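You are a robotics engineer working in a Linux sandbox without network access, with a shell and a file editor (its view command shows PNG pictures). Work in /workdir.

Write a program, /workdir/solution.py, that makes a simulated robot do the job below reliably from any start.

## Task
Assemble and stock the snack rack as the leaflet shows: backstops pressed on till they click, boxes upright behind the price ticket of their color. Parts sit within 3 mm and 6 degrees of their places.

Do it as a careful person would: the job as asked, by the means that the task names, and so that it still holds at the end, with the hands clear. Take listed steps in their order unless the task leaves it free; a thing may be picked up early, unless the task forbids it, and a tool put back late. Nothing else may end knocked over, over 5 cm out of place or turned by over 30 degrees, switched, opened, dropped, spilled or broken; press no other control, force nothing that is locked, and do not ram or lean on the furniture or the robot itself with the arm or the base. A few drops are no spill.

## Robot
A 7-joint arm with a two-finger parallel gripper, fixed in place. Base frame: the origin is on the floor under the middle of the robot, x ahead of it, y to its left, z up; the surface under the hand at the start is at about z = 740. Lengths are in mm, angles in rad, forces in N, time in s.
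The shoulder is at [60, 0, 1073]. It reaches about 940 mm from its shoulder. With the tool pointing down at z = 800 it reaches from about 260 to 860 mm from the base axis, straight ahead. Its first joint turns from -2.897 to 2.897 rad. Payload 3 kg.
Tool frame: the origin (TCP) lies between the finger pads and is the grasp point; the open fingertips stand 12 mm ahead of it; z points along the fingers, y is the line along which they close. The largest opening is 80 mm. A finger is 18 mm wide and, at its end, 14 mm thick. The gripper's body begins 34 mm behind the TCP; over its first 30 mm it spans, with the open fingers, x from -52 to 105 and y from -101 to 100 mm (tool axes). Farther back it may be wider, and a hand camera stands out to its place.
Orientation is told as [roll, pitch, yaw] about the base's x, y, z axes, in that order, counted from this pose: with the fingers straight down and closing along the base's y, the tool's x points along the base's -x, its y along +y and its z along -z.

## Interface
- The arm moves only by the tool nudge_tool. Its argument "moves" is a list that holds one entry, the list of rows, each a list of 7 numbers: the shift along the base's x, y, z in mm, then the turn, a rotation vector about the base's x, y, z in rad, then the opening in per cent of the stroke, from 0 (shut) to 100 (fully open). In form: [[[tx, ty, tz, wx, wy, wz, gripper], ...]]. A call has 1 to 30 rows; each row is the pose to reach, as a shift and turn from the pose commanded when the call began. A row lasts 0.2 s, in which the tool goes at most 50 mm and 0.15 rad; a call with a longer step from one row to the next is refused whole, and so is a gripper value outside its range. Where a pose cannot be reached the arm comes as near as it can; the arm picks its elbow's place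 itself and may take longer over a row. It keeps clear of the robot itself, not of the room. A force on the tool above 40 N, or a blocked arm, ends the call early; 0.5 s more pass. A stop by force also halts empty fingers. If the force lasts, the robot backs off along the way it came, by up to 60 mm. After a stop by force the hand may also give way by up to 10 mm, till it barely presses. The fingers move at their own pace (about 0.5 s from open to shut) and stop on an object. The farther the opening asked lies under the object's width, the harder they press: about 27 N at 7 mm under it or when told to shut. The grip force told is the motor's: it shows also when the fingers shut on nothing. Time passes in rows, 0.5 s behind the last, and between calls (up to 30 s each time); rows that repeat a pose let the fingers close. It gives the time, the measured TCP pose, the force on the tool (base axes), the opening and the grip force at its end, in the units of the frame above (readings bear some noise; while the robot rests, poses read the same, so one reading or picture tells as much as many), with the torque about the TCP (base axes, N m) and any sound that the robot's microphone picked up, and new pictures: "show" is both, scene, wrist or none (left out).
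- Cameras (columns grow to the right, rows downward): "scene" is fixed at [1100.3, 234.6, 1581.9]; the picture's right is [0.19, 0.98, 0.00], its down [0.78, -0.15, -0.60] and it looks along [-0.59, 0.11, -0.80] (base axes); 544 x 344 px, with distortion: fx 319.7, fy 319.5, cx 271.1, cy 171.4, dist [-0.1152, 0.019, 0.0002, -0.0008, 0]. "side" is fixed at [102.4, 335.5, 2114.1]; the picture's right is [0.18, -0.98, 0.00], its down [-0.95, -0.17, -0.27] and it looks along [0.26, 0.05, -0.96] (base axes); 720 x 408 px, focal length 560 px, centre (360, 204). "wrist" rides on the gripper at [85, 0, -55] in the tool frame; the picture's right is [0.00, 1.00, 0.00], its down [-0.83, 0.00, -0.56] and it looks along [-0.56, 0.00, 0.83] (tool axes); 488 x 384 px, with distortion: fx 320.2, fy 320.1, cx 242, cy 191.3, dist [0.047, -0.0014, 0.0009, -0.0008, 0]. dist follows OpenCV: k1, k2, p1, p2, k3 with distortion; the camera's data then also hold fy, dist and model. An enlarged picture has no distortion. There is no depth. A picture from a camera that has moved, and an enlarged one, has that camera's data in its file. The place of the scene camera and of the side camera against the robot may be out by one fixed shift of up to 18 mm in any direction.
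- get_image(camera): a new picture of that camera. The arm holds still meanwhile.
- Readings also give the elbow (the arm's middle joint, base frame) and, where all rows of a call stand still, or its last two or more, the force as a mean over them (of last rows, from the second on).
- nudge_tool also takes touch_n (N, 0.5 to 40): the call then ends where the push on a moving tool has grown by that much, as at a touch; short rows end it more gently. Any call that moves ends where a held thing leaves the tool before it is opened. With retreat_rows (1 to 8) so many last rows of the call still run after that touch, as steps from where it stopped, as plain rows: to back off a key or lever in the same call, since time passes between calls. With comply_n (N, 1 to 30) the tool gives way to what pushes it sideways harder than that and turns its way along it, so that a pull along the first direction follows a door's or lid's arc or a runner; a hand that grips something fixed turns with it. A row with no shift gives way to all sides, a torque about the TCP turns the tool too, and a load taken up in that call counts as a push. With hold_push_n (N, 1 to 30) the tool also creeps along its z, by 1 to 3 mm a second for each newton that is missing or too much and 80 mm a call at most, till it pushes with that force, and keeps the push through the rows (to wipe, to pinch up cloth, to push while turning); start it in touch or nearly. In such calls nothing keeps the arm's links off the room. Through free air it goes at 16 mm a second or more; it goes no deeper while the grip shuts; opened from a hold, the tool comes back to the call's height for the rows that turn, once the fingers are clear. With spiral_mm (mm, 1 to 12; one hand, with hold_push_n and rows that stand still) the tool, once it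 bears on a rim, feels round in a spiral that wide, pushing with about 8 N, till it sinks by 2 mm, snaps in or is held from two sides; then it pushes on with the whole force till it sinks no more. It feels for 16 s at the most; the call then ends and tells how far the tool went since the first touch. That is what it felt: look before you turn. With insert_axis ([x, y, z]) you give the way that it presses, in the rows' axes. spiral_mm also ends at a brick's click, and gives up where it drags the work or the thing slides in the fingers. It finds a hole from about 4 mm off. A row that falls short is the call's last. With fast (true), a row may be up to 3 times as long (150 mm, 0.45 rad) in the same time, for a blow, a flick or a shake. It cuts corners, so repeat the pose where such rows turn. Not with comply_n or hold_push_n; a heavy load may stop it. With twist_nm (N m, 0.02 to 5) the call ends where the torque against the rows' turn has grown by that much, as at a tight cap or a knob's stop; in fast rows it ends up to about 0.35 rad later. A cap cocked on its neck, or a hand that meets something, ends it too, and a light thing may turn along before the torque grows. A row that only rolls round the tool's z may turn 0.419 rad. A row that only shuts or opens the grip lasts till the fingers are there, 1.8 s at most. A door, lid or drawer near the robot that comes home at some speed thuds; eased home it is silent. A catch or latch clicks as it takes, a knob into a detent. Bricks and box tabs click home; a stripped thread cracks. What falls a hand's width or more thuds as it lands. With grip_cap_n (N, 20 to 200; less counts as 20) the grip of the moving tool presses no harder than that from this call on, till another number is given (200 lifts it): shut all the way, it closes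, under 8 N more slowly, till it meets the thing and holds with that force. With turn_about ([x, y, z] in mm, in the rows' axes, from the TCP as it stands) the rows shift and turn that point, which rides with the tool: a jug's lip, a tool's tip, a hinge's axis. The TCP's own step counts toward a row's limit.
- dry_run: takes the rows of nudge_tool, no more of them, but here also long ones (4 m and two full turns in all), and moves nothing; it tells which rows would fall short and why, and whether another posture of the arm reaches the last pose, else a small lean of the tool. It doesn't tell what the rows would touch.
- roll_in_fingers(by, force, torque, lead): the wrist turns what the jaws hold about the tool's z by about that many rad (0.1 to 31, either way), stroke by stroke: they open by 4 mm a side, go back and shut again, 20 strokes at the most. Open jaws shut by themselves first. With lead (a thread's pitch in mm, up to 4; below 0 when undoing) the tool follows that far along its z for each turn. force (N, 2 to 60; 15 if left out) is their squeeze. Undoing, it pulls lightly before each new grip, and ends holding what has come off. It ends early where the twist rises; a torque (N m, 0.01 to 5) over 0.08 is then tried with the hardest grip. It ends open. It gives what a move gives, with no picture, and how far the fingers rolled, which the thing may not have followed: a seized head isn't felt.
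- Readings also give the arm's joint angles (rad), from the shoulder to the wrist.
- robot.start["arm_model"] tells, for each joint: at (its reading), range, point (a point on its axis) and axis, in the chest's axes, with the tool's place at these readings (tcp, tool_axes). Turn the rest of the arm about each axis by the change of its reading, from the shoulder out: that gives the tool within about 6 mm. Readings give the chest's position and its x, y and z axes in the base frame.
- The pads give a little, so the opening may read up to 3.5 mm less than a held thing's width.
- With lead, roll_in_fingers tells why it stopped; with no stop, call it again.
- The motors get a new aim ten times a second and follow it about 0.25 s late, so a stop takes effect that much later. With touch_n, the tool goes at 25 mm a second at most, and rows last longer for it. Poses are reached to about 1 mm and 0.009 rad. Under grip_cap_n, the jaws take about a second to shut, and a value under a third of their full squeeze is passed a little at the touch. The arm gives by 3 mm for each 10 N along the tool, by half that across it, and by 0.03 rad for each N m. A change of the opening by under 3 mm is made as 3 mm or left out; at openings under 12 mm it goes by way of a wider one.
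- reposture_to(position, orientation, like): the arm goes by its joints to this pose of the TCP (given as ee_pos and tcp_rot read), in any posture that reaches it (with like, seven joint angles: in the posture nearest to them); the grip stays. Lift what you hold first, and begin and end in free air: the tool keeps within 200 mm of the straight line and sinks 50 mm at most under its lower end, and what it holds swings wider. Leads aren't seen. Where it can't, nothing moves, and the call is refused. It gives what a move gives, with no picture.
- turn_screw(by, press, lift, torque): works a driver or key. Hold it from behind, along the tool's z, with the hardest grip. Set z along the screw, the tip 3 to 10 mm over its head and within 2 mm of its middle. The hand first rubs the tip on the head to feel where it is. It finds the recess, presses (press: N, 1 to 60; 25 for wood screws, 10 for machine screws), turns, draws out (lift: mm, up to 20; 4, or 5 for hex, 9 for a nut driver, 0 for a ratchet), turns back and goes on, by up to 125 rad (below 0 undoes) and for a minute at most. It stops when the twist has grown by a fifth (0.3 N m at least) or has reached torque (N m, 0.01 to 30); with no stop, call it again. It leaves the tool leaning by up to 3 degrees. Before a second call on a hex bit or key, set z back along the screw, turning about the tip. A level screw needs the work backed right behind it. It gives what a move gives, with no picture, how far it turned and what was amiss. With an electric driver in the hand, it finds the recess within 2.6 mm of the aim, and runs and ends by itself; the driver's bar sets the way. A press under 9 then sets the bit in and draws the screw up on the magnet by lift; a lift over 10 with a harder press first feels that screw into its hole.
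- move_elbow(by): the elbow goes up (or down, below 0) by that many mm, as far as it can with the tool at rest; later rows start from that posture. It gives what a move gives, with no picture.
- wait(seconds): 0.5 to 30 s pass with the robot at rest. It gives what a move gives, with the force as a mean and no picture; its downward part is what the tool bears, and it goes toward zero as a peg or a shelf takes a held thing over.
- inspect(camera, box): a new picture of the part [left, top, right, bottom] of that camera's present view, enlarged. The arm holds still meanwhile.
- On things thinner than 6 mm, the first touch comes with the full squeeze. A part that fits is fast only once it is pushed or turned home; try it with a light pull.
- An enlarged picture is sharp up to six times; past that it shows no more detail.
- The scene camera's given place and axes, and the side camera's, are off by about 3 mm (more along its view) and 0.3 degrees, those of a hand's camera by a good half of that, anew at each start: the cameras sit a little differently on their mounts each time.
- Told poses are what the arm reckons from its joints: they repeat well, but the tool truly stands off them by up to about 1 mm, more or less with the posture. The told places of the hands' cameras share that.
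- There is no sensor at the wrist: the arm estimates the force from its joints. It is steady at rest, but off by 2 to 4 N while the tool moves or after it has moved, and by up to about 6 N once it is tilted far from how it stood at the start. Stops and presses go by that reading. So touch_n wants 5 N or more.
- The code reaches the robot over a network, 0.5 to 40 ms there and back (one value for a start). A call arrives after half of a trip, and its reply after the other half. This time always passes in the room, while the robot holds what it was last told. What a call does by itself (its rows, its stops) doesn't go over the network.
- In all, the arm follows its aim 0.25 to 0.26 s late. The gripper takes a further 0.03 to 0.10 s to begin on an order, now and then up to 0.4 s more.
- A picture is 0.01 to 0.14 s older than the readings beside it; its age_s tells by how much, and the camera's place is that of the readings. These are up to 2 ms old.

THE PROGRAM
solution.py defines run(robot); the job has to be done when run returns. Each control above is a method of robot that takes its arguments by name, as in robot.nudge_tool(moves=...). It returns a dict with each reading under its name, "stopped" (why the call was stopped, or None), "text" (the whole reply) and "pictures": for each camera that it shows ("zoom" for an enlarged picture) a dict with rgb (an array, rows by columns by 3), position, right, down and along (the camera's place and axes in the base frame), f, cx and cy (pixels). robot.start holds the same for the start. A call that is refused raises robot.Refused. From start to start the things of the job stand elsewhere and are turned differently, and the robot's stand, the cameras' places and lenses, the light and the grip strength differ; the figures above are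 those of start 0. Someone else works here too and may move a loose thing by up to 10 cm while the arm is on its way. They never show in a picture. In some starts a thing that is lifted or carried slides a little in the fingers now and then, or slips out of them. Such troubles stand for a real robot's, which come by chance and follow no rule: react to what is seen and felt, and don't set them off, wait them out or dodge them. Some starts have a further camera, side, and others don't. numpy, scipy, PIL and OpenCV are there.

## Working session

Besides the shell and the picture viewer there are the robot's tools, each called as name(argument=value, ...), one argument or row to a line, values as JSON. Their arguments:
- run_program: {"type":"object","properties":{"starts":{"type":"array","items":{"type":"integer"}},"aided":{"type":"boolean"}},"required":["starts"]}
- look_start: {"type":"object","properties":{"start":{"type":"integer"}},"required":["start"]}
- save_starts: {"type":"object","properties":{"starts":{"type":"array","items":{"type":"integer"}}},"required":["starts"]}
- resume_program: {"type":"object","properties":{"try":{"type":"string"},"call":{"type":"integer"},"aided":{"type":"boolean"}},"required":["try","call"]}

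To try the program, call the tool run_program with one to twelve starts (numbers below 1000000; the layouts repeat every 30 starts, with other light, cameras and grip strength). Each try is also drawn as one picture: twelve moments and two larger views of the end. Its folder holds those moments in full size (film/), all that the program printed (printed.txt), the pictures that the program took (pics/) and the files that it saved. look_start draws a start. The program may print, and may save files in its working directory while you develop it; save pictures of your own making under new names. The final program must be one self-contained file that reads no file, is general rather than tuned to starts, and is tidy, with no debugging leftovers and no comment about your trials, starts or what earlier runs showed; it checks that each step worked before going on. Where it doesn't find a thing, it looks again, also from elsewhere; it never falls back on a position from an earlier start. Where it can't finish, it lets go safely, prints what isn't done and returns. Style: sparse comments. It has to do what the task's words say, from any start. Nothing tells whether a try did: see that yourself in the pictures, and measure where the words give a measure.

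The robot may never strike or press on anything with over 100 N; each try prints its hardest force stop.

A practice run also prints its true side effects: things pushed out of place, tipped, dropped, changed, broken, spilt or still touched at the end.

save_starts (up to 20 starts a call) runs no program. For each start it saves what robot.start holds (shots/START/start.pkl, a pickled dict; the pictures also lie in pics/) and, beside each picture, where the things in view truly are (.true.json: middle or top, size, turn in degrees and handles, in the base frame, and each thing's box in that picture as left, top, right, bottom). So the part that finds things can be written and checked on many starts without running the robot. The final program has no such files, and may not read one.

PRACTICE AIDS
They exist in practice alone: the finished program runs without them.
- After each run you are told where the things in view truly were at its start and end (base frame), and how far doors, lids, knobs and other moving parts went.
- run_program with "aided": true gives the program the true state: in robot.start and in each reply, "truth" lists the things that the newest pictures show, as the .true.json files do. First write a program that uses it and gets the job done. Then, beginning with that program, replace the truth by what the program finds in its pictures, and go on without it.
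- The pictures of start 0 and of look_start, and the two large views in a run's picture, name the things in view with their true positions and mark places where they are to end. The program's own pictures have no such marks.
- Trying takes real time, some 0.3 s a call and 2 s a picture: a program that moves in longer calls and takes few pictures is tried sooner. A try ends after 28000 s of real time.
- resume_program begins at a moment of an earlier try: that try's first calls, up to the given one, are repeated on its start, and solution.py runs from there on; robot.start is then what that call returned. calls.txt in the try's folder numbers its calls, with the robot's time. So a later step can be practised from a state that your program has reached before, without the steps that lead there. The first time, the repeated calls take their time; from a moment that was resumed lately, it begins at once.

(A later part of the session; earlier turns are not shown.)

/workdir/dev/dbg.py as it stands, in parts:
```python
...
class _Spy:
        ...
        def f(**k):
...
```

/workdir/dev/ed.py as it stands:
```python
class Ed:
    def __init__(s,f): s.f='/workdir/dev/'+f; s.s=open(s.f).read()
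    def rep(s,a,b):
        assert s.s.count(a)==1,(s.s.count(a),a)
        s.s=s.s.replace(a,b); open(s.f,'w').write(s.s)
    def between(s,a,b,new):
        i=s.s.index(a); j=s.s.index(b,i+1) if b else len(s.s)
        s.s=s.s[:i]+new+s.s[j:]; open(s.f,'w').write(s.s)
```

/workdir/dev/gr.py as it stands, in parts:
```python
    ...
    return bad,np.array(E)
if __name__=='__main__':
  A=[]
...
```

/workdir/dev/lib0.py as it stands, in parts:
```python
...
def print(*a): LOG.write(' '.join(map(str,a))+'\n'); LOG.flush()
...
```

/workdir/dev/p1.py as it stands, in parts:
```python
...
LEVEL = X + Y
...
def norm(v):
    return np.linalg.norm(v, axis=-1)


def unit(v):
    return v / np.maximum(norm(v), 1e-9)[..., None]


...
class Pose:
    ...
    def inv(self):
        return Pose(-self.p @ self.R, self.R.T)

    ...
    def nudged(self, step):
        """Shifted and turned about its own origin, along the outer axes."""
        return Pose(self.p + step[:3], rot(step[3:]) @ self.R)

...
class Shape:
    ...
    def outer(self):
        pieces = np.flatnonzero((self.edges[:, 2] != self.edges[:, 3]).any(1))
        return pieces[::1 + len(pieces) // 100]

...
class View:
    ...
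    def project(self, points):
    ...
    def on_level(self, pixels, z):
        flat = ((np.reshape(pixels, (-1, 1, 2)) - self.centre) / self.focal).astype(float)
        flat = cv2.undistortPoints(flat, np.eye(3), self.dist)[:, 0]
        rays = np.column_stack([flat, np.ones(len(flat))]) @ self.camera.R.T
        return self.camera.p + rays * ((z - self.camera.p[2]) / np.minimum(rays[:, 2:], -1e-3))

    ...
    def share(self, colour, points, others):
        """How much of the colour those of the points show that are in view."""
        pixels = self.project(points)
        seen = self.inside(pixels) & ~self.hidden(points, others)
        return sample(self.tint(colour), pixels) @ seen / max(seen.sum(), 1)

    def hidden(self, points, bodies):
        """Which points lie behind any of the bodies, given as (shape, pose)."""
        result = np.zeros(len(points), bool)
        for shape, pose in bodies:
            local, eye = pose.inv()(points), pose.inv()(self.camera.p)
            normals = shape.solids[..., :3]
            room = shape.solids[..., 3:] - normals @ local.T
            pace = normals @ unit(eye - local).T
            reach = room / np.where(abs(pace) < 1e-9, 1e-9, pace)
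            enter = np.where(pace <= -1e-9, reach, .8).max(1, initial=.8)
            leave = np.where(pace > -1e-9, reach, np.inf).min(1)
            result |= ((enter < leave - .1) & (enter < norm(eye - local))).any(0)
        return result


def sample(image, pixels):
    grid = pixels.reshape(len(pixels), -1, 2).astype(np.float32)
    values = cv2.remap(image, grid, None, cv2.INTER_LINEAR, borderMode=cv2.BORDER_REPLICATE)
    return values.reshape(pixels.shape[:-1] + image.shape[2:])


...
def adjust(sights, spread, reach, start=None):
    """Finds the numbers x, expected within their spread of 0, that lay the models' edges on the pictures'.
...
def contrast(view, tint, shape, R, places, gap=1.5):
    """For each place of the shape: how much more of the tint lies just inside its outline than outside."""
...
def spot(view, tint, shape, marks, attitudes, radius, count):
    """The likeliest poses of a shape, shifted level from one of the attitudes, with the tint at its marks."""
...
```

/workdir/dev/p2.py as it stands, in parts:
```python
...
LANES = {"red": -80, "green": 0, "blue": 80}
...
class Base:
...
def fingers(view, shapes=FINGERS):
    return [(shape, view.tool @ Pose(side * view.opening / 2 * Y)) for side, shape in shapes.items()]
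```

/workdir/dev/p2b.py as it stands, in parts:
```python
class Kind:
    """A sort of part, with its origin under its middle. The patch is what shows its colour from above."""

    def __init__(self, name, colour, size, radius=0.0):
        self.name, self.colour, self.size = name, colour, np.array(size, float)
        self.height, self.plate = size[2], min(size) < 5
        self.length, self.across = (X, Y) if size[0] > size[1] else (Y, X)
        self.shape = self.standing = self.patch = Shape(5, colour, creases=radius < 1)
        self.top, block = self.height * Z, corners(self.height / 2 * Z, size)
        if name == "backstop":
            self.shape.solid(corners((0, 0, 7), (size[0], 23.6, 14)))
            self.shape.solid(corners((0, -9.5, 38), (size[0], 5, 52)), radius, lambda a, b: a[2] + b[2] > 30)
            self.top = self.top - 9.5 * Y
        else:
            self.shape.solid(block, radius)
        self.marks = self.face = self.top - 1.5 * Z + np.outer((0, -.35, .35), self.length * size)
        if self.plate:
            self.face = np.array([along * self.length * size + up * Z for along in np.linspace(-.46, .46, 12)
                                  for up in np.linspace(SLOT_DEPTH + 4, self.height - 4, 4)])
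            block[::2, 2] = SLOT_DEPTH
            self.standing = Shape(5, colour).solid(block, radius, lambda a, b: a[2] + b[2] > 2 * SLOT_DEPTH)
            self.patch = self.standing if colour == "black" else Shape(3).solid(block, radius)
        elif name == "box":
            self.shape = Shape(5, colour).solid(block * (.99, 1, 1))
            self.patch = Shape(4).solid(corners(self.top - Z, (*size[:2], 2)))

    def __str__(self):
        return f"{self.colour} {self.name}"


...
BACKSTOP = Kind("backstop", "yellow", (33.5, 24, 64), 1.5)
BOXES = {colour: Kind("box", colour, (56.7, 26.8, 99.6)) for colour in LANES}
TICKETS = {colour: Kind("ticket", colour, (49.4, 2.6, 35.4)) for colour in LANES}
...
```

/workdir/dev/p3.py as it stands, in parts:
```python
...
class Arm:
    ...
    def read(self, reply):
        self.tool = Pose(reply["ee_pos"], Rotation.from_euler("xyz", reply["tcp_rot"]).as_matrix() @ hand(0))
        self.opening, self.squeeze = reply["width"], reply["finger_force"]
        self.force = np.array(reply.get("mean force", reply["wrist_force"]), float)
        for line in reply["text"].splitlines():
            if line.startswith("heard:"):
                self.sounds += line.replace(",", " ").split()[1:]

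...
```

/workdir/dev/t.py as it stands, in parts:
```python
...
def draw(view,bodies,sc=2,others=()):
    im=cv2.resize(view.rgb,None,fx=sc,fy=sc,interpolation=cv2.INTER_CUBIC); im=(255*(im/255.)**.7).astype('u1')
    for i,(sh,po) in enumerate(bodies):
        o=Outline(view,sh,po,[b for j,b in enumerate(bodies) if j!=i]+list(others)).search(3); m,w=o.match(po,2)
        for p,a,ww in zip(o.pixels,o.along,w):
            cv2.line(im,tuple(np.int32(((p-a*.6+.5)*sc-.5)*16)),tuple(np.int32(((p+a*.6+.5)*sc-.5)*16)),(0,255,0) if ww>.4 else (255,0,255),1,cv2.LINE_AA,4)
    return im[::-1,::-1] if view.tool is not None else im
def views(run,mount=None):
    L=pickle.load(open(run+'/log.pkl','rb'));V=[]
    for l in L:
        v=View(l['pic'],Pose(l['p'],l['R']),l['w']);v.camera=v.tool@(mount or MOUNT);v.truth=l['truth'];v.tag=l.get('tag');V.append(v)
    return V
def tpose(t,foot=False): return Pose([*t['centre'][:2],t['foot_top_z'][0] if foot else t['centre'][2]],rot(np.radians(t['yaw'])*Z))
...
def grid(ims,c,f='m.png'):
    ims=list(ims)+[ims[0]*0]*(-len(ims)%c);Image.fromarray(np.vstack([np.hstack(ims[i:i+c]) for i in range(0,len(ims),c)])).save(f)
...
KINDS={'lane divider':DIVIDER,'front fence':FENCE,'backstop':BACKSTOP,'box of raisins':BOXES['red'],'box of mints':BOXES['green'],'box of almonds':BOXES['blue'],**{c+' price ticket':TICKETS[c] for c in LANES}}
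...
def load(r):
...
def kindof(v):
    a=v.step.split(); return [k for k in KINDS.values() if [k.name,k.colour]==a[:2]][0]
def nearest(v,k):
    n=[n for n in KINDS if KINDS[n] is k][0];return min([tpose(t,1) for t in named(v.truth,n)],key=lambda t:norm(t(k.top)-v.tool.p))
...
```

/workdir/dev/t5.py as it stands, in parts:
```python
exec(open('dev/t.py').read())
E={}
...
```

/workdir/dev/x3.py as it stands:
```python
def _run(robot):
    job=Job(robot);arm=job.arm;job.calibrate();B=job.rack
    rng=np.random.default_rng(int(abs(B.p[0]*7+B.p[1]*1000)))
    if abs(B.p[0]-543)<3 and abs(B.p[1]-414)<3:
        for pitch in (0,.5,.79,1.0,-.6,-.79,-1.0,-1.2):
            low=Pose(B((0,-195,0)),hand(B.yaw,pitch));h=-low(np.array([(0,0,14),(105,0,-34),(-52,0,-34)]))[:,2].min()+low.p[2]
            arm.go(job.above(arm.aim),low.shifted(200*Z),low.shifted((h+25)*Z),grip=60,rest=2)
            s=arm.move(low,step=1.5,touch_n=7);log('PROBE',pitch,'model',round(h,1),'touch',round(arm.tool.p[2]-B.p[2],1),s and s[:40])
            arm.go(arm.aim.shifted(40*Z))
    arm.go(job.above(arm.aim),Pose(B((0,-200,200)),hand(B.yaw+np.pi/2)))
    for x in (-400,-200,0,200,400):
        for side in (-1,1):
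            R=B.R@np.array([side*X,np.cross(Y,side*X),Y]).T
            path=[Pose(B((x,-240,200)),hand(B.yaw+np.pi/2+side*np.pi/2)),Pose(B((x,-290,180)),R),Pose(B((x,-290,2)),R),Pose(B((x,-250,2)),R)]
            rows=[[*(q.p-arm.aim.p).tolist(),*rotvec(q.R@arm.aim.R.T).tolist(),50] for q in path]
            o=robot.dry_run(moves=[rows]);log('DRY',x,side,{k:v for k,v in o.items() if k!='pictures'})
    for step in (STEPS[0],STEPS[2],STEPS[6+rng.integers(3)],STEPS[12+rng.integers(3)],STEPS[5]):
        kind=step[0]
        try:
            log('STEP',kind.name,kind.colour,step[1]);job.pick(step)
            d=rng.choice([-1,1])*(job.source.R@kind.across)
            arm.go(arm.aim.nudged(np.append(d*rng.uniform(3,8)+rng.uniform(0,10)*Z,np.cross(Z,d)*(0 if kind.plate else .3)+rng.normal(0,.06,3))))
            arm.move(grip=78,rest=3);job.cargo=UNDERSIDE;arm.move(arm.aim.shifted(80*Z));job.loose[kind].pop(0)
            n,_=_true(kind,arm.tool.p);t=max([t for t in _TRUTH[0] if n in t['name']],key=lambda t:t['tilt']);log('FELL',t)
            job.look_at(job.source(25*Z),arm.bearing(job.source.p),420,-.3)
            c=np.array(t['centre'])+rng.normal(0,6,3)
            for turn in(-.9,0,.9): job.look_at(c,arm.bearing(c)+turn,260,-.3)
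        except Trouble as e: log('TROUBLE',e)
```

run_program(
  starts=[60,63,78,82,67,70],
  aided=true,
)

```text
start 60: the program crashed; ended at 47 s after 21 calls; force stops 0; side effects: none; picture: runs/017_start60/film.png
truly, at the start (base frame, mm): snack rack base middle [543.0, 414.0, 780.0], turned -45.0 degrees; front fence middle [810.0, 252.0, 770.0], turned -37.0 degrees; lane divider middle [652.0, 209.0, 773.0], turned -37.0 degrees; lane divider middle [695.0, 176.0, 773.0], turned -37.0 degrees; red price ticket middle [789.0, 117.0, 762.0], turned -37.0 degrees; green price ticket middle [825.0, 165.0, 762.0], turned -37.0 degrees; blue price ticket middle [753.0, 69.0, 762.0], turned -37.0 degrees; box of raisins middle [353.0, 691.0, 794.0], turned -45.0 degrees; box of raisins middle [360.0, 570.0, 794.0], turned -45.0 degrees; box of mints middle [416.0, 627.0, 794.0], turned -45.0 degrees; box of mints middle [232.0, 698.0, 794.0], turned -45.0 degrees; box of almonds middle [289.0, 754.0, 794.0], turned -45.0 degrees; box of almonds middle [296.0, 634.0, 794.0], turned -45.0 degrees; backstop middle [174.0, 636.0, 776.0], turned -45.0 degrees; backstop middle [236.0, 574.0, 776.0], turned -45.0 degrees; backstop middle [298.0, 512.0, 776.0], turned -45.0 degrees
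truly, at the end (base frame, mm): snack rack base middle [543.0, 414.0, 780.0], turned -45.0 degrees; front fence middle [810.0, 252.0, 770.0], turned -37.0 degrees; lane divider middle [652.0, 209.0, 773.0], turned -37.0 degrees; lane divider middle [695.0, 176.0, 773.0], turned -37.0 degrees; red price ticket middle [789.0, 117.0, 762.0], turned -37.0 degrees; green price ticket middle [825.0, 165.0, 762.0], turned -37.0 degrees; blue price ticket middle [753.0, 69.0, 762.0], turned -37.0 degrees; box of raisins middle [353.0, 691.0, 794.0], turned -45.0 degrees; box of raisins middle [360.0, 570.0, 794.0], turned -45.0 degrees; box of mints middle [416.0, 627.0, 794.0], turned -45.0 degrees; box of mints middle [232.0, 698.0, 794.0], turned -45.0 degrees; box of almonds middle [289.0, 754.0, 794.0], turned -45.0 degrees; box of almonds middle [296.0, 634.0, 794.0], turned -45.0 degrees; backstop middle [174.0, 636.0, 776.0], turned -45.0 degrees; backstop middle [236.0, 574.0, 776.0], turned -45.0 degrees; backstop middle [298.0, 512.0, 776.0], turned -45.0 degrees
Traceback (most recent call last):
  File "solution.py", line 1104, in run
    try: _run(_Spy(robot))
         ~~~~^^^^^^^^^^^^^
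  File "solution.py", line 1115, in _run
    arm.go(job.above(arm.aim),low.shifted(200*Z),low.shifted((h+25)*Z),grip=60,rest=2)
    ~~~~~~^^^^^^^^^^^^^^^^^^^^^^^^^^^^^^^^^^^^^^^^^^^^^^^^^^^^^^^^^^^^^^^^^^^^^^^^^^^^
  File "solution.py", line 527, in go
    raise Trouble(stopped.split(";")[0])
<run_path>.Trouble: out of reach

start 63: the program ran to its end; ended at 153 s after 116 calls; force stops 0; side effects: none; picture: runs/017_start63/film.png
truly, at the start (base frame, mm): snack rack base middle [432.0, 380.0, 780.0], turned -51.0 degrees; front fence middle [729.0, 242.0, 770.0], turned -45.0 degrees; lane divider middle [566.0, 220.0, 773.0], turned -45.0 degrees; lane divider middle [605.0, 182.0, 773.0], turned -45.0 degrees; red price ticket middle [690.0, 111.0, 762.0], turned -45.0 degrees; green price ticket middle [732.0, 154.0, 762.0], turned -45.0 degrees; blue price ticket middle [648.0, 69.0, 762.0], turned -45.0 degrees; box of raisins middle [281.0, 680.0, 794.0], turned -42.0 degrees; box of raisins middle [295.0, 560.0, 794.0], turned -42.0 degrees; box of mints middle [348.0, 620.0, 794.0], turned -42.0 degrees; box of mints middle [161.0, 680.0, 794.0], turned -42.0 degrees; box of almonds middle [214.0, 740.0, 794.0], turned -42.0 degrees; box of almonds middle [228.0, 620.0, 794.0], turned -42.0 degrees; backstop middle [106.0, 616.0, 776.0], turned -42.0 degrees; backstop middle [171.0, 557.0, 776.0], turned -42.0 degrees; backstop middle [237.0, 498.0, 776.0], turned -42.0 degrees
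truly, at the end (base frame, mm): snack rack base middle [432.0, 380.0, 780.0], turned -51.0 degrees; front fence middle [785.0, 272.0, 749.0], turned -36.0 degrees; lane divider middle [542.0, 220.0, 758.0], turned -45.0 degrees; lane divider middle [604.0, 181.0, 773.0], turned -45.0 degrees; red price ticket middle [689.0, 110.0, 762.0], turned -45.0 degrees; green price ticket middle [739.0, 187.0, 745.0], turned -58.0 degrees; blue price ticket middle [647.0, 68.0, 762.0], turned -45.0 degrees; box of raisins middle [281.0, 680.0, 794.0], turned -42.0 degrees; box of raisins middle [284.0, 590.0, 758.0], turned -33.0 degrees; box of mints middle [351.0, 623.0, 794.0], turned -45.0 degrees; box of mints middle [161.0, 680.0, 794.0], turned -42.0 degrees; box of almonds middle [214.0, 740.0, 794.0], turned -42.0 degrees; box of almonds middle [228.0, 620.0, 794.0], turned -42.0 degrees; backstop middle [75.0, 574.0, 765.0], turned -45.0 degrees; backstop middle [171.0, 557.0, 776.0], turned -42.0 degrees; backstop middle [237.0, 498.0, 776.0], turned -42.0 degrees

start 78: the program ran to its end; ended at 104 s after 84 calls; force stops 0; side effects: none; picture: runs/017_start78/film.png
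truly, at the start (base frame, mm): snack rack base middle [600.0, 427.0, 780.0], turned -47.0 degrees; front fence middle [906.0, 277.0, 770.0], turned -43.0 degrees; lane divider middle [745.0, 249.0, 773.0], turned -43.0 degrees; lane divider middle [785.0, 212.0, 773.0], turned -43.0 degrees; red price ticket middle [873.0, 145.0, 762.0], turned -43.0 degrees; green price ticket middle [913.0, 189.0, 762.0], turned -43.0 degrees; blue price ticket middle [832.0, 100.0, 762.0], turned -43.0 degrees; box of raisins middle [445.0, 700.0, 794.0], turned -52.0 degrees; box of raisins middle [438.0, 580.0, 794.0], turned -52.0 degrees; box of mints middle [500.0, 629.0, 794.0], turned -52.0 degrees; box of mints middle [326.0, 722.0, 794.0], turned -52.0 degrees; box of almonds middle [389.0, 771.0, 794.0], turned -52.0 degrees; box of almonds middle [382.0, 651.0, 794.0], turned -52.0 degrees; backstop middle [261.0, 667.0, 776.0], turned -52.0 degrees; backstop middle [315.0, 598.0, 776.0], turned -52.0 degrees; backstop middle [369.0, 529.0, 776.0], turned -52.0 degrees
truly, at the end (base frame, mm): snack rack base middle [600.0, 427.0, 780.0], turned -47.0 degrees; front fence middle [906.0, 277.0, 770.0], turned -43.0 degrees; lane divider middle [761.0, 232.0, 761.0], turned 143.0 degrees; lane divider middle [785.0, 212.0, 773.0], turned -43.0 degrees; red price ticket middle [872.0, 145.0, 762.0], turned -43.0 degrees; green price ticket middle [913.0, 189.0, 762.0], turned -43.0 degrees; blue price ticket middle [832.0, 101.0, 762.0], turned -43.0 degrees; box of raisins middle [445.0, 700.0, 794.0], turned -52.0 degrees; box of raisins middle [452.0, 577.0, 794.0], turned -51.0 degrees; box of mints middle [500.0, 629.0, 794.0], turned -52.0 degrees; box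 of mints middle [326.0, 722.0, 794.0], turned -52.0 degrees; box of almonds middle [389.0, 771.0, 794.0], turned -52.0 degrees; box of almonds middle [382.0, 651.0, 794.0], turned -52.0 degrees; backstop middle [259.0, 679.0, 776.0], turned -68.0 degrees; backstop middle [315.0, 598.0, 776.0], turned -52.0 degrees; backstop middle [369.0, 529.0, 776.0], turned -52.0 degrees

start 82: the program ran to its end; ended at 128 s after 102 calls; force stops 0; side effects: none; picture: runs/017_start82/film.png
truly, at the start (base frame, mm): snack rack base middle [566.0, 297.0, 780.0], turned -42.0 degrees; front fence middle [842.0, 141.0, 770.0], turned -50.0 degrees; lane divider middle [678.0, 135.0, 773.0], turned -50.0 degrees; lane divider middle [714.0, 92.0, 773.0], turned -50.0 degrees; red price ticket middle [792.0, 14.0, 762.0], turned -50.0 degrees; green price ticket middle [838.0, 53.0, 762.0], turned -50.0 degrees; blue price ticket middle [746.0, -24.0, 762.0], turned -50.0 degrees; box of raisins middle [399.0, 578.0, 794.0], turned -46.0 degrees; box of raisins middle [404.0, 458.0, 794.0], turned -46.0 degrees; box of mints middle [462.0, 513.0, 794.0], turned -46.0 degrees; box of mints middle [279.0, 587.0, 794.0], turned -46.0 degrees; box of almonds middle [337.0, 643.0, 794.0], turned -46.0 degrees; box of almonds middle [341.0, 523.0, 794.0], turned -46.0 degrees; backstop middle [219.0, 527.0, 776.0], turned -46.0 degrees; backstop middle [280.0, 464.0, 776.0], turned -46.0 degrees; backstop middle [341.0, 400.0, 776.0], turned -46.0 degrees
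truly, at the end (base frame, mm): snack rack base middle [566.0, 297.0, 780.0], turned -42.0 degrees; front fence middle [842.0, 142.0, 770.0], turned -50.0 degrees; lane divider middle [689.0, 115.0, 755.0], turned 130.0 degrees; lane divider middle [714.0, 93.0, 773.0], turned -50.0 degrees; red price ticket middle [792.0, 15.0, 762.0], turned -50.0 degrees; green price ticket middle [813.0, 133.0, 745.0], turned -43.0 degrees; blue price ticket middle [746.0, -24.0, 762.0], turned -50.0 degrees; box of raisins middle [399.0, 578.0, 794.0], turned -46.0 degrees; box of raisins middle [404.0, 458.0, 794.0], turned -46.0 degrees; box of mints middle [462.0, 513.0, 794.0], turned -46.0 degrees; box of mints middle [279.0, 587.0, 794.0], turned -46.0 degrees; box of almonds middle [337.0, 643.0, 794.0], turned -46.0 degrees; box of almonds middle [339.0, 509.0, 794.0], turned -52.0 degrees; backstop middle [176.0, 500.0, 764.0], turned -47.0 degrees; backstop middle [280.0, 464.0, 776.0], turned -46.0 degrees; backstop middle [341.0, 400.0, 776.0], turned -46.0 degrees

start 67: the program ran to its end; ended at 152 s after 118 calls; force stops 0; side effects: none; picture: runs/017_start67/film.png
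truly, at the start (base frame, mm): snack rack base middle [496.0, 451.0, 780.0], turned -34.0 degrees; front fence middle [767.0, 260.0, 770.0], turned -50.0 degrees; lane divider middle [604.0, 255.0, 773.0], turned -50.0 degrees; lane divider middle [639.0, 212.0, 773.0], turned -50.0 degrees; red price ticket middle [716.0, 134.0, 762.0], turned -50.0 degrees; green price ticket middle [763.0, 172.0, 762.0], turned -50.0 degrees; blue price ticket middle [670.0, 96.0, 762.0], turned -50.0 degrees; box of raisins middle [308.0, 712.0, 794.0], turned -45.0 degrees; box of raisins middle [316.0, 592.0, 794.0], turned -45.0 degrees; box of mints middle [372.0, 648.0, 794.0], turned -45.0 degrees; box of mints middle [188.0, 719.0, 794.0], turned -45.0 degrees; box of almonds middle [245.0, 775.0, 794.0], turned -45.0 degrees; box of almonds middle [252.0, 655.0, 794.0], turned -45.0 degrees; backstop middle [130.0, 657.0, 776.0], turned -45.0 degrees; backstop middle [192.0, 595.0, 776.0], turned -45.0 degrees; backstop middle [254.0, 533.0, 776.0], turned -45.0 degrees
truly, at the end (base frame, mm): snack rack base middle [496.0, 451.0, 780.0], turned -34.0 degrees; front fence middle [749.0, 241.0, 754.0], turned -51.0 degrees; lane divider middle [603.0, 254.0, 773.0], turned -51.0 degrees; lane divider middle [638.0, 212.0, 773.0], turned -51.0 degrees; red price ticket middle [716.0, 133.0, 762.0], turned -51.0 degrees; green price ticket middle [727.0, 206.0, 753.0], turned -36.0 degrees; blue price ticket middle [669.0, 95.0, 762.0], turned -51.0 degrees; box of raisins middle [308.0, 712.0, 794.0], turned -45.0 degrees; box of raisins middle [317.0, 618.0, 758.0], turned -49.0 degrees; box of mints middle [434.0, 696.0, 761.0], turned -54.0 degrees; box of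 mints middle [188.0, 719.0, 794.0], turned -45.0 degrees; box of almonds middle [245.0, 775.0, 794.0], turned -45.0 degrees; box of almonds middle [252.0, 655.0, 794.0], turned -45.0 degrees; backstop middle [76.0, 619.0, 760.0], turned -48.0 degrees; backstop middle [192.0, 595.0, 776.0], turned -45.0 degrees; backstop middle [254.0, 533.0, 776.0], turned -45.0 degrees

start 70: the program ran to its end; ended at 130 s after 103 calls; force stops 0; side effects: none; picture: runs/017_start70/film.png
truly, at the start (base frame, mm): snack rack base middle [565.0, 327.0, 780.0], turned -41.0 degrees; front fence middle [857.0, 175.0, 770.0], turned -42.0 degrees; lane divider middle [696.0, 144.0, 773.0], turned -42.0 degrees; lane divider middle [737.0, 107.0, 773.0], turned -42.0 degrees; red price ticket middle [826.0, 42.0, 762.0], turned -42.0 degrees; green price ticket middle [866.0, 87.0, 762.0], turned -42.0 degrees; blue price ticket middle [786.0, -3.0, 762.0], turned -42.0 degrees; box of raisins middle [435.0, 632.0, 794.0], turned -43.0 degrees; box of raisins middle [447.0, 512.0, 794.0], turned -43.0 degrees; box of mints middle [501.0, 570.0, 794.0], turned -43.0 degrees; box of mints middle [315.0, 635.0, 794.0], turned -43.0 degrees; box of almonds middle [370.0, 693.0, 794.0], turned -43.0 degrees; box of almonds middle [381.0, 573.0, 794.0], turned -43.0 degrees; backstop middle [258.0, 571.0, 776.0], turned -43.0 degrees; backstop middle [323.0, 511.0, 776.0], turned -43.0 degrees; backstop middle [387.0, 451.0, 776.0], turned -43.0 degrees
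truly, at the end (base frame, mm): snack rack base middle [565.0, 327.0, 780.0], turned -41.0 degrees; front fence middle [857.0, 175.0, 770.0], turned -42.0 degrees; lane divider middle [696.0, 144.0, 773.0], turned -42.0 degrees; lane divider middle [737.0, 107.0, 773.0], turned -42.0 degrees; red price ticket middle [782.0, 85.0, 745.0], turned 132.0 degrees; green price ticket middle [866.0, 87.0, 762.0], turned -42.0 degrees; blue price ticket middle [786.0, -3.0, 762.0], turned -42.0 degrees; box of raisins middle [435.0, 632.0, 794.0], turned -43.0 degrees; box of raisins middle [421.0, 476.0, 768.0], turned -36.0 degrees; box of mints middle [501.0, 570.0, 794.0], turned -43.0 degrees; box of mints middle [315.0, 635.0, 794.0], turned -43.0 degrees; box of almonds middle [370.0, 693.0, 794.0], turned -43.0 degrees; box of almonds middle [381.0, 573.0, 794.0], turned -43.0 degrees; backstop middle [212.0, 528.0, 760.0], turned -44.0 degrees; backstop middle [323.0, 511.0, 776.0], turned -43.0 degrees; backstop middle [383.0, 446.0, 776.0], turned -41.0 degrees
```

```bash
cd /workdir; grep PROBE runs/017_start60/log.txt; tail -2 runs/017_start60/log.txt | cut -c1-250; grep -h DRY runs/017_start63/log.txt | head -1 | cut -c1-900;  for s in 63 78; do grep -h DRY runs/017_start$s/log.txt | sed "s/{.*'text': //" | cut -c1-200; done; cat > /tmp/a.py <<'E'
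exec(open('dev/t.py').read())
ims=[]
for r in sorted(glob.glob('runs/017*'))[1:]:
    V,B=load(r)
    for i,v in enumerate(V):
        if 'FELL' in v.tag:
            t=eval(v.tag[v.tag.index('FELL')+5:].split('|')[0])
            if t['tilt']>15: print(r[-2:],t['name'],t['tilt'],t['centre'][2],end='; ');ims.append(cv2.resize((255*(V[i+3].rgb[::-1,::-1]/255.)**.75).astype('u1')[40:344,60:428],None,fx=.75,fy=.75,interpolation=cv2.INTER_AREA))
grid(ims,5)
E
python3 /tmp/a.py; grep -h TROUBLE runs/017*/log.txt
```

```text
PROBE 0 model 14.0 touch 12.5 stopped in row 21: the force on the tool
PROBE 0.5 model 20.5 touch 15.6 stopped in row 23: the force on the tool
PROBE 0.79 model 50.7 touch 33.6 stopped in row 30: the force on the tool
      #21 t=47 10 [ 0.   0.  21.4] g60.0  [404.1, 276.1, 931.2] F [-2.4, 0.9, -1.0] w 60.1 0.1 ['out of reach, approached as far as the arm can: row 5 (row 5: the arm ']
real 35 cpu 1
DRY -400 -1 {'stopped': None, 'text': "would fall short: row 1, 2, 3, 4 (row 1: the arm would meet the robot's body; short by 24.0 mm and 0.087 rad; another posture of the arm reaches the last pose)", 'would fall short': "row 1, 2, 3, 4 (row 1: the arm would meet the robot's body; short by 24.0 mm and 0.087 rad; another posture of the arm reaches the last pose)", 'truth': [{'name': 'snack rack base', 'centre': [432.0, 380.0, 780.0], 'size': [252.0, 170.0, 80.0], 'yaw': -51.0, 'tilt': 0, 'foot_top_z': [740.0, 820.0]}, {'name': 'front fence', 'centre': [729.0, 242.0, 770.0], 'size': [233.0, 4.0, 52.0], 'yaw': -45.0, 'tilt': 0, 'foot_top_z': [744.0, 796.0]}, {'name': 'lane divider', 'centre': [566.0, 220.0, 773.0], 'size': [3.0, 110.0, 58.0], 'yaw': -45.0, 'tilt': 0, 'foot_top_z': [744.0, 802.0]}, {'name': 'lane divider', 'centre': [605.0, 182.0, 773.0], 'size': [3.0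, 110.0, 58.0], 'yaw': -
DRY -400 -1 "would fall short: row 1, 2, 3, 4 (row 1: the arm would meet the robot's body; short by 24.0 mm and 0.087 rad; another posture of the arm reaches the last pose)", 'would fall short': "row 
DRY -400 1 'every row is in reach', 'every row is in reach': '', 'truth': [{'name': 'snack rack base', 'centre': [432.0, 380.0, 780.0], 'size': [252.0, 170.0, 80.0], 'yaw': -51.0, 'tilt': 0, 'foot_top
DRY -200 -1 "would fall short: row 2, 3, 4 (row 2: the arm would meet the robot's body; short by 38.0 mm and 1.239 rad; no clear posture reaches the last pose from here; it does with the tool turned b
DRY -200 1 "would fall short: row 2, 3, 4 (row 2: the arm would meet the robot's body; short by 6.0 mm and 0.175 rad; no clear posture reaches the last pose from here; it does with the tool turned by 
DRY 0 -1 'would fall short: row 2, 3, 4 (row 2: joint 4 at its end (1 is at the shoulder); short by 53.0 mm and 1.71 rad; no clear posture reaches the last pose from here)', 'would fall short': 'row 2
DRY 0 1 'would fall short: row 2, 3, 4 (row 2: joint 4 at its end (1 is at the shoulder); short by 49.0 mm and 1.571 rad; no clear posture reaches the last pose from here)', 'would fall short': 'row 2
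DRY 200 -1 'would fall short: row 2, 3, 4 (row 2: joint 4 at its end (1 is at the shoulder); short by 49.0 mm and 1.553 rad; no clear posture reaches the last pose from here; it does with the tool tur
DRY 200 1 "would fall short: row 2, 3, 4 (row 2: the arm would meet the robot's body; short by 45.0 mm and 1.449 rad; no clear posture reaches the last pose from here; it does with the tool turned by 
DRY 400 -1 'every row is in reach', 'every row is in reach': '', 'truth': [{'name': 'snack rack base', 'centre': [432.0, 380.0, 780.0], 'size': [252.0, 170.0, 80.0], 'yaw': -51.0, 'tilt': 0, 'foot_top
DRY 400 1 'would fall short: row 3, 4 (row 3: joint 2, 7 at its end (1 is at the shoulder); short by 68.0 mm and 0.0 rad; another posture of the arm reaches the last pose)', 'would fall short': 'row 3
DRY -400 -1 "would fall short: row 2, 3, 4 (row 2: the arm would meet the robot's body; short by 40.0 mm and 1.292 rad; another posture of the arm reaches the last pose)", 'would fall short': "row 2, 
DRY -400 1 'every row is in reach', 'every row is in reach': '', 'truth': [{'name': 'snack rack base', 'centre': [600.0, 427.0, 780.0], 'size': [252.0, 170.0, 80.0], 'yaw': -47.0, 'tilt': 0, 'foot_top
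DRY -200 -1 'would fall short: row 2, 3, 4 (row 2: joint 6, 7 at its end (1 is at the shoulder); short by 26.0 mm and 0.838 rad; no clear posture reaches the last pose from here; it does with the tool
DRY -200 1 "would fall short: row 3, 4 (row 3: the arm would meet the robot's body; short by 44.0 mm and 0.0 rad; no clear posture reaches the last pose from here; it does with the tool turned by [-0.
DRY 0 -1 'would fall short: row 2 (row 2: joint 4, 5 at its end (1 is at the shoulder); short by 3.0 mm and 0.105 rad; another posture of the arm reaches the last pose)', 'would fall short': 'row 2 (r
DRY 0 1 'would fall short: row 2, 3, 4 (row 2: joint 5 at its end (1 is at the shoulder); short by 17.0 mm and 0.541 rad; another posture of the arm reaches the last pose)', 'would fall short': 'row 2
DRY 200 -1 'every row is in reach', 'every row is in reach': '', 'truth': [{'name': 'snack rack base', 'centre': [600.0, 427.0, 780.0], 'size': [252.0, 170.0, 80.0], 'yaw': -47.0, 'tilt': 0, 'foot_top
DRY 200 1 'would fall short: row 2, 3, 4 (row 2: joint 5, 7 at its end (1 is at the shoulder); short by 8.0 mm and 0.209 rad; another posture of the arm reaches the last pose)', 'would fall short': 'r
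DRY 400 -1 'every row is in reach', 'every row is in reach': '', 'truth': [{'name': 'snack rack base', 'centre': [600.0, 427.0, 780.0], 'size': [252.0, 170.0, 80.0], 'yaw': -47.0, 'tilt': 0, 'foot_top
DRY 400 1 'would fall short: row 3, 4 (row 3: joint 2, 7 at its end (1 is at the shoulder); short by 168.0 mm and 0.017 rad; another posture of the arm reaches the last pose)', 'would fall short': 'ro
63 lane divider 77 758.0; 63 backstop 74 765.0; 63 box of raisins 90 758.0; 63 green price ticket 90 745.0; 63 front fence 100 749.0; 67 backstop 104 760.0; 67 box of raisins 90 758.0; 67 green price ticket 90 754.0; 67 front fence 71 754.0; 70 backstop 105 760.0; 70 box of raisins 79 768.0; 70 red price ticket 90 745.0; 78 lane divider 90 761.0; 82 lane divider 109 755.0; 82 backstop 74 764.0; 82 green price ticket 90 745.0; TROUBLE the fingers do not get round the tray's holder
TROUBLE the tray's holder was not found
TROUBLE the tray's holder was not found
TROUBLE the tray's holder was not found
```

View /workdir/m.png

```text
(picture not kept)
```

```bash
cd /workdir
python3 - <<'E'
import sys;sys.path.insert(0,'/workdir/dev')
from ed import Ed
e=Ed('p2b.py')
e.rep("def __init__(self, name, colour, size, radius=0.0):","def __init__(self, name, colour, size, radius=0.0, print_height=.8):")
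e.rep('''        if self.plate:
            self.face''','''        self.core = self.top * (1, 1, .7) + np.outer((-.42, .42), self.length * size)
        self.print = np.array([(along * self.length + side * self.across + (print_height + up) * Z) * size
                               for along in np.linspace(-.35, .35, 25) for side in (-.5, .5) for up in (-.04, 0, .04)])
        if self.plate:
            self.face''')
e.rep('''BOXES = {colour: Kind("box", colour, (56.7, 26.8, 99.6)) for colour in LANES}''',
'''BOXES = {colour: Kind("box", colour, (56.7, 26.8, 99.6), 0, height) for colour, height in zip(LANES, (.28, .1, .88))}''')
e.rep('''    def __str__(self):''','''    def toppled(self, place, tilts):
        """Poses at every heading in which it rests on a place, tilted onto its faces or lying on its sides."""
        turns = [tilt * self.length for tilt in tilts] + [np.pi / 2 * self.across] * (not self.plate)
        if self.name == "backstop":
            turns += [-turn for turn in turns] + [1.85 * X, -1.85 * X]
        step = min(.15, 12 / self.size.max())
        return [Pose(place - (self.shape.corners @ R[2]).min() * Z, rot(yaw * Z)) @ Pose(-R @ self.top / 2 * LEVEL, R)
                for R in map(rot, turns) for yaw in np.arange(0, 2 * np.pi, step)]

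    def __str__(self):''')
open('/workdir/dev/p1.py','a').write('''

def locate(views, kind, attitudes, radius, others):
    """The likeliest (score, pose) of a part that may lie at any tilt, from several views."""
    tints = [view.tint(kind.colour) for view in views]
    hiders = [fingers(view) + others for view in views]
    middle, found = Pose(kind.height / 2 * Z), []

    def outlined(R, places):
        return np.mean([contrast(view, tint, kind.shape, R, places) for view, tint in zip(views, tints)], 0)

    for view, tint in zip(views, tints):
        for pose in spot(view, view.without(tint, others), kind.shape, kind.core, attitudes, radius, 8):
            places = pose.p + np.outer(np.arange(-24, 90, 2), unit(view.camera.p - pose(middle.p)))
            scores = outlined(pose.R, places)
            found.append((scores.max(), Pose(places[scores.argmax()], pose.R)))
    guesses, found = [pose @ middle for _, pose in sorted(found, key=lambda f: -f[0])[:6]], []
    for guess, slide in itertools.product(guesses, (0, -18, 18) if kind.name == "box" else (0,)):
        def placed(x):
            return guess @ Pose(slide * Z).nudged(x) @ middle.inv()

        x, agreements = adjust(lambda x: [(view, kind.shape, placed(x), hider) for view, hider in zip(views, hiders)],
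                               (4, 4, 4, .1, .1, .1), 10)
        pose = placed(x)
        found.append((np.mean(agreements) * min(1, .2 + 2 * outlined(pose.R, pose.p)[0]), pose))
    score, pose = max(found, key=lambda f: f[0])
    # Only its print tells which end of a plain block is the top.
    ends = [pose] + [pose @ middle @ Pose(R=rot(np.pi * kind.length)) @ middle.inv()] * (len(kind.shape.solids) == 1)
    return score, min(ends, key=lambda end: sum(view.share(kind.colour, end(kind.print), hider + [(kind.shape, end)])
                                                for view, hider in zip(views, hiders)))
''')
e=Ed('p1.py')
e.rep('''    def hidden(self, points, bodies):''','''    def without(self, tint, bodies):
        """The tint, blanked where those of the bodies show that have a colour of their own."""
        tint = tint.copy()
        for shape, pose in bodies:
            for points in pose(shape.corners).reshape(-1, 8, 3) if shape.colour else []:
                cv2.fillConvexPoly(tint, cv2.convexHull(np.int32(self.project(points).round())), 0)
        return tint

    def hidden(self, points, bodies):''')
E
cat > dev/t6.py <<'E'
exec(open('dev/t.py').read())
def cases(pat):
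  for r in sorted(glob.glob(pat)):
    V,B=load(r)
    for i,v in enumerate(V):
        if 'FELL' in v.tag:
            t=eval(v.tag[v.tag.index('FELL')+5:].split('|')[0])
            if t['tilt']>15: yield r,B,t,KINDS[t['name']],V[i+1:i+5],[(Base.shape,B)]+[(KINDS[u['name']].shape,tpose(u,1)) for u in V[i+1].truth if u['name'] in KINDS and u['tilt']<5]
if __name__=='__main__':
  ims=[]
  for r,B,t,k,vs,others in cases('runs/017*'):
    if sys.argv[1:] and k.name not in sys.argv[1:]: continue
    t0=time.time();s,p=locate(vs[1:],k,k.toppled(np.array([t['centre'][0]+8,t['centre'][1]-5,746]),(.5,1,1.3,np.pi/2)),60,others)
    print(r[-2:],k,'%.2f'%s,p(k.height/2*Z)-t['centre'],'tilt',round(np.degrees(np.arccos(p.R[2,2]))),t['tilt'],'%.0fs'%(time.time()-t0))
    v=vs[2];im=draw(v,[(k.shape,p)],1,fingers(v))[::-1,::-1].copy();cv2.circle(im,tuple(np.int32(v.project(p(k.top)))),5,(0,0,255),-1)
    ims.append(cv2.resize(im[::-1,::-1][40:344,60:428],None,fx=.75,fy=.75,interpolation=cv2.INTER_AREA))
  grid(ims,4)
E
python3 dev/t6.py
```

```text
63 white divider 0.95 [-0.75  1.16 -0.53] tilt 103 77 1s
63 yellow backstop 0.90 [-0.02  0.55 -1.15] tilt 73 74 3s
63 red box 0.75 [-0.87  0.23 -0.22] tilt 89 90 1s
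63 green ticket 0.78 [-0.57  1.07 -0.17] tilt 88 90 1s
63 black fence 0.86 [-0.47  0.95 -0.89] tilt 100 100 3s
67 yellow backstop 0.84 [-1.21 -0.36 -0.35] tilt 107 104 3s
67 red box 0.80 [-2.11  0.04 -0.95] tilt 90 90 1s
67 green ticket 0.82 [-0.21  1.09 -2.16] tilt 87 90 1s
67 black fence 0.59 [1.74 0.76 2.53] tilt 71 71 3s
70 yellow backstop 0.86 [-0.59 -0.8   0.59] tilt 108 105 3s
70 red box 0.81 [-0.3  -0.27 -0.06] tilt 102 79 1s
70 red ticket 0.89 [0.01 0.11 0.58] tilt 94 90 1s
78 white divider 0.90 [ 0.11  0.05 -0.77] tilt 90 90 1s
82 white divider 0.90 [ 0.03  1.19 -0.91] tilt 108 109 1s
82 yellow backstop 0.84 [-1.14  1.07 -1.14] tilt 75 74 3s
82 green ticket 0.78 [ 0.06  1.19 -2.35] tilt 93 90 1s
```

View /workdir/m.png

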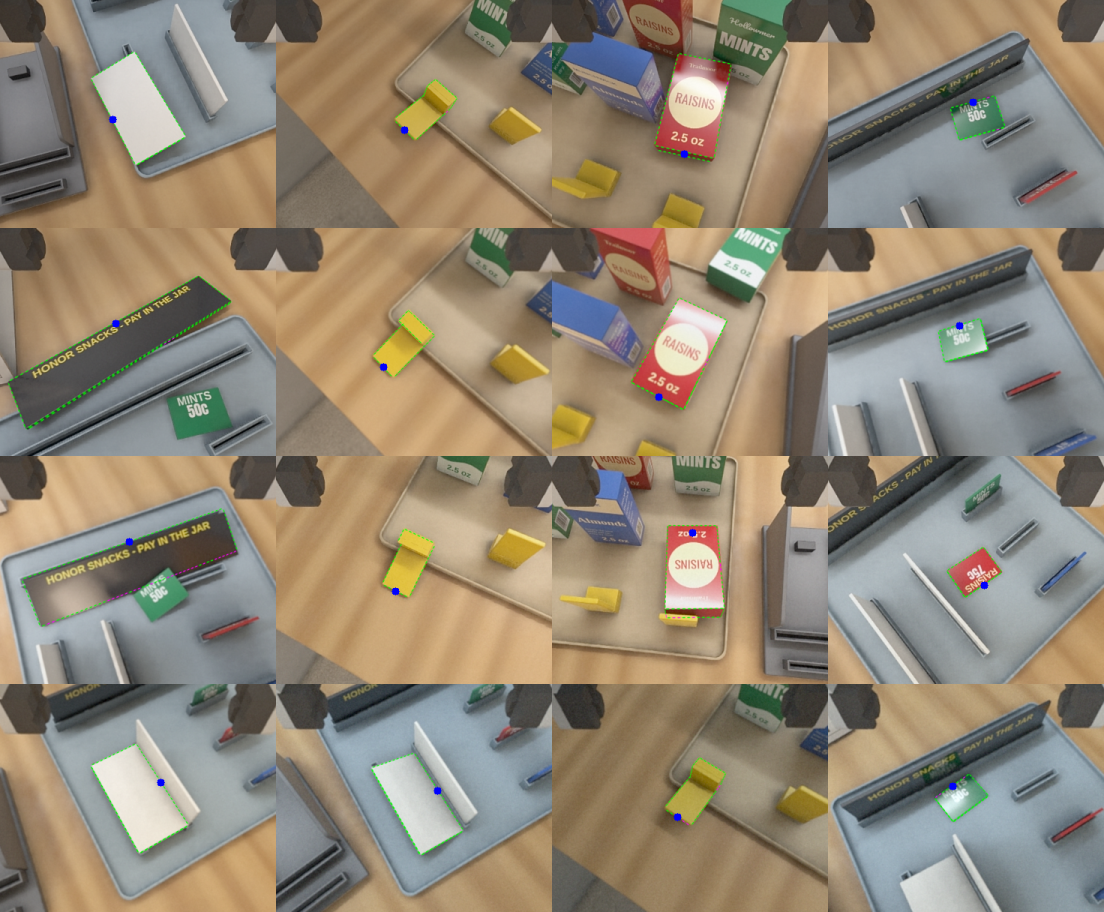

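```bash
cd /workdir && cat > /tmp/a.py <<'E'
__name__='x'
exec(open('dev/t6.py').read())
V,B=load('runs/016_start60');seen=set()
for v in V:
    if v.tag.startswith('held') and (k:=kindof(v)) not in seen and k.name in('box','ticket'):
        seen.add(k);p=nearest(v,k);g=k.print[k.print[:,1]<0];g=g-g.mean(0)*Z
        pr=np.array([v.share(k.colour,p(g+h*k.height*Z),[]) for h in np.arange(.06,.95,.02)])
        d=pr[::-1]-pr;print(k,'best h %.2f diff %.2f'%(.06+.02*d.argmax(),d.max()),d[max(0,d.argmax()-2):d.argmax()+3])
ims=[]
for r,B,t,k,vs,others in cases('runs/017*'):
    v=vs[0];tint=v.without(v.tint(k.colour),others);c=v.on_level(v.centre,746)[0]
    P=spot(v,tint,k.shape,k.core,k.toppled(c,(1.2,np.pi/2)),300,6)
    print(r[-2:],k,[(round(contrast(v,tint,k.shape,p.R,p.p,4)[0].item(),2),round(norm(p(k.top/2)[:2]-t['centre'][:2]))) for p in P])
def edge(view,frame):
    ys=np.arange(-120,120.,.5);best=[]
    for turn in np.arange(-.4,.4,.008):
        f=frame@Pose(R=rot(turn*Z));g=view.project(f(ys[:,None,None]*Y+np.linspace(-110,110,23)[:,None]*X))
        tone=sample(view.tone,g);warm=tone[...,0]-tone[...,2]+.3*tone[...,0]
        step=np.median(warm[6:]-warm[:-6],1);best.append((step.max(),f@Pose(ys[3+step.argmax()]*Y)))
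    return max(best,key=lambda b:b[0])
for r,B,t,k,vs,others in cases('runs/017*'):
    if k is BACKSTOP:
        v=vs[0];s,e=edge(v,B@Pose((-380,-260,0)));print(s,B.inv()(e.p));im=v.rgb.copy()
        for x in range(-110,111,20):cv2.circle(im,tuple(np.int32(v.project(e(x*X)).round())),1,(0,255,0),-1)
        ims.append(im[::-1,::-1])
st=pickle.load(open('shots/0/start.pkl','rb'));v=View(st['pictures']['scene']);u,w=np.int32(v.project(np.array([810,252,770.])))
ims.append(cv2.resize(v.rgb[w-40:w+40,u-51:u+51],(488,384),interpolation=cv2.INTER_CUBIC))
grid(ims,3)
E
python3 /tmp/a.py
```

```text
green box best h 0.06 diff 0.93 [0.93 0.81 0.83]
red box best h 0.06 diff 0.36 [0.36 0.23 0.27]
blue box best h 0.80 diff 0.85 [0.43 0.77 0.85 0.69 0.76]
blue ticket best h 0.84 diff 0.72 [0.57 0.7  0.72 0.7  0.63]
red ticket best h 0.80 diff 0.65 [0.42 0.51 0.65 0.65 0.61]
green ticket best h 0.88 diff 0.49 [0.45 0.48 0.49 0.33 0.32]
63 white divider [(0.63, 2), (0.59, 3), (0.56, 3), (0.42, 5), (0.37, 5), (0.28, 6)]
63 yellow backstop [(0.77, 3), (0.69, 2), (0.69, 5), (0.71, 1), (0.73, 3), (0.66, 5)]
63 red box [(0.51, 4), (0.53, 3), (0.48, 2), (0.44, 5), (0.4, 13), (0.35, 39)]
63 green ticket [(0.3, 4), (0.27, 288), (0.27, 282), (0.27, 8), (0.18, 271), (0.15, 272)]
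63 black fence [(0.57, 3), (0.42, 11), (0.51, 0), (0.42, 263), (0.38, 321), (0.32, 16)]
67 yellow backstop [(0.69, 5), (0.66, 5), (0.62, 1), (0.59, 6), (0.58, 3), (0.58, 4)]
67 red box [(0.36, 4), (0.34, 42), (0.3, 4), (0.26, 45), (0.28, 32), (0.28, 28)]
67 green ticket [(0.43, 3), (0.4, 3), (0.34, 7), (0.29, 7), (0.29, 12), (0.28, 12)]
67 black fence [(0.45, 23), (0.27, 9), (0.3, 14), (0.32, 110), (0.34, 112), (0.3, 325)]
70 yellow backstop [(0.76, 3), (0.69, 4), (0.61, 5), (0.65, 2), (0.64, 2), (0.65, 8)]
70 red box [(0.48, 2), (0.31, 3), (0.26, 21), (0.24, 76), (0.22, 37), (0.29, 25)]
70 red ticket [(0.76, 3), (0.67, 1), (0.41, 6), (0.35, 3), (0.35, 6), (0.32, 5)]
78 white divider [(0.49, 3), (0.36, 4), (0.34, 3), (0.29, 4), (0.25, 5), (0.22, 4)]
82 white divider [(0.46, 1), (0.35, 5), (0.35, 5), (0.25, 7), (0.25, 2), (0.22, 10)]
82 yellow backstop [(0.66, 8), (0.64, 5), (0.61, 5), (0.57, 5), (0.52, 2), (0.52, 3)]
82 green ticket [(0.23, 240), (0.27, 4), (0.23, 244), (0.21, 254), (0.18, 255), (0.2, 248)]
0.31361318 [-379.58 -263.98    0.  ]
0.2686417 [-368.68 -204.14   -0.  ]
0.3085816 [-376.22 -207.64    0.  ]
0.32467937 [-379.44 -246.01    0.  ]
```

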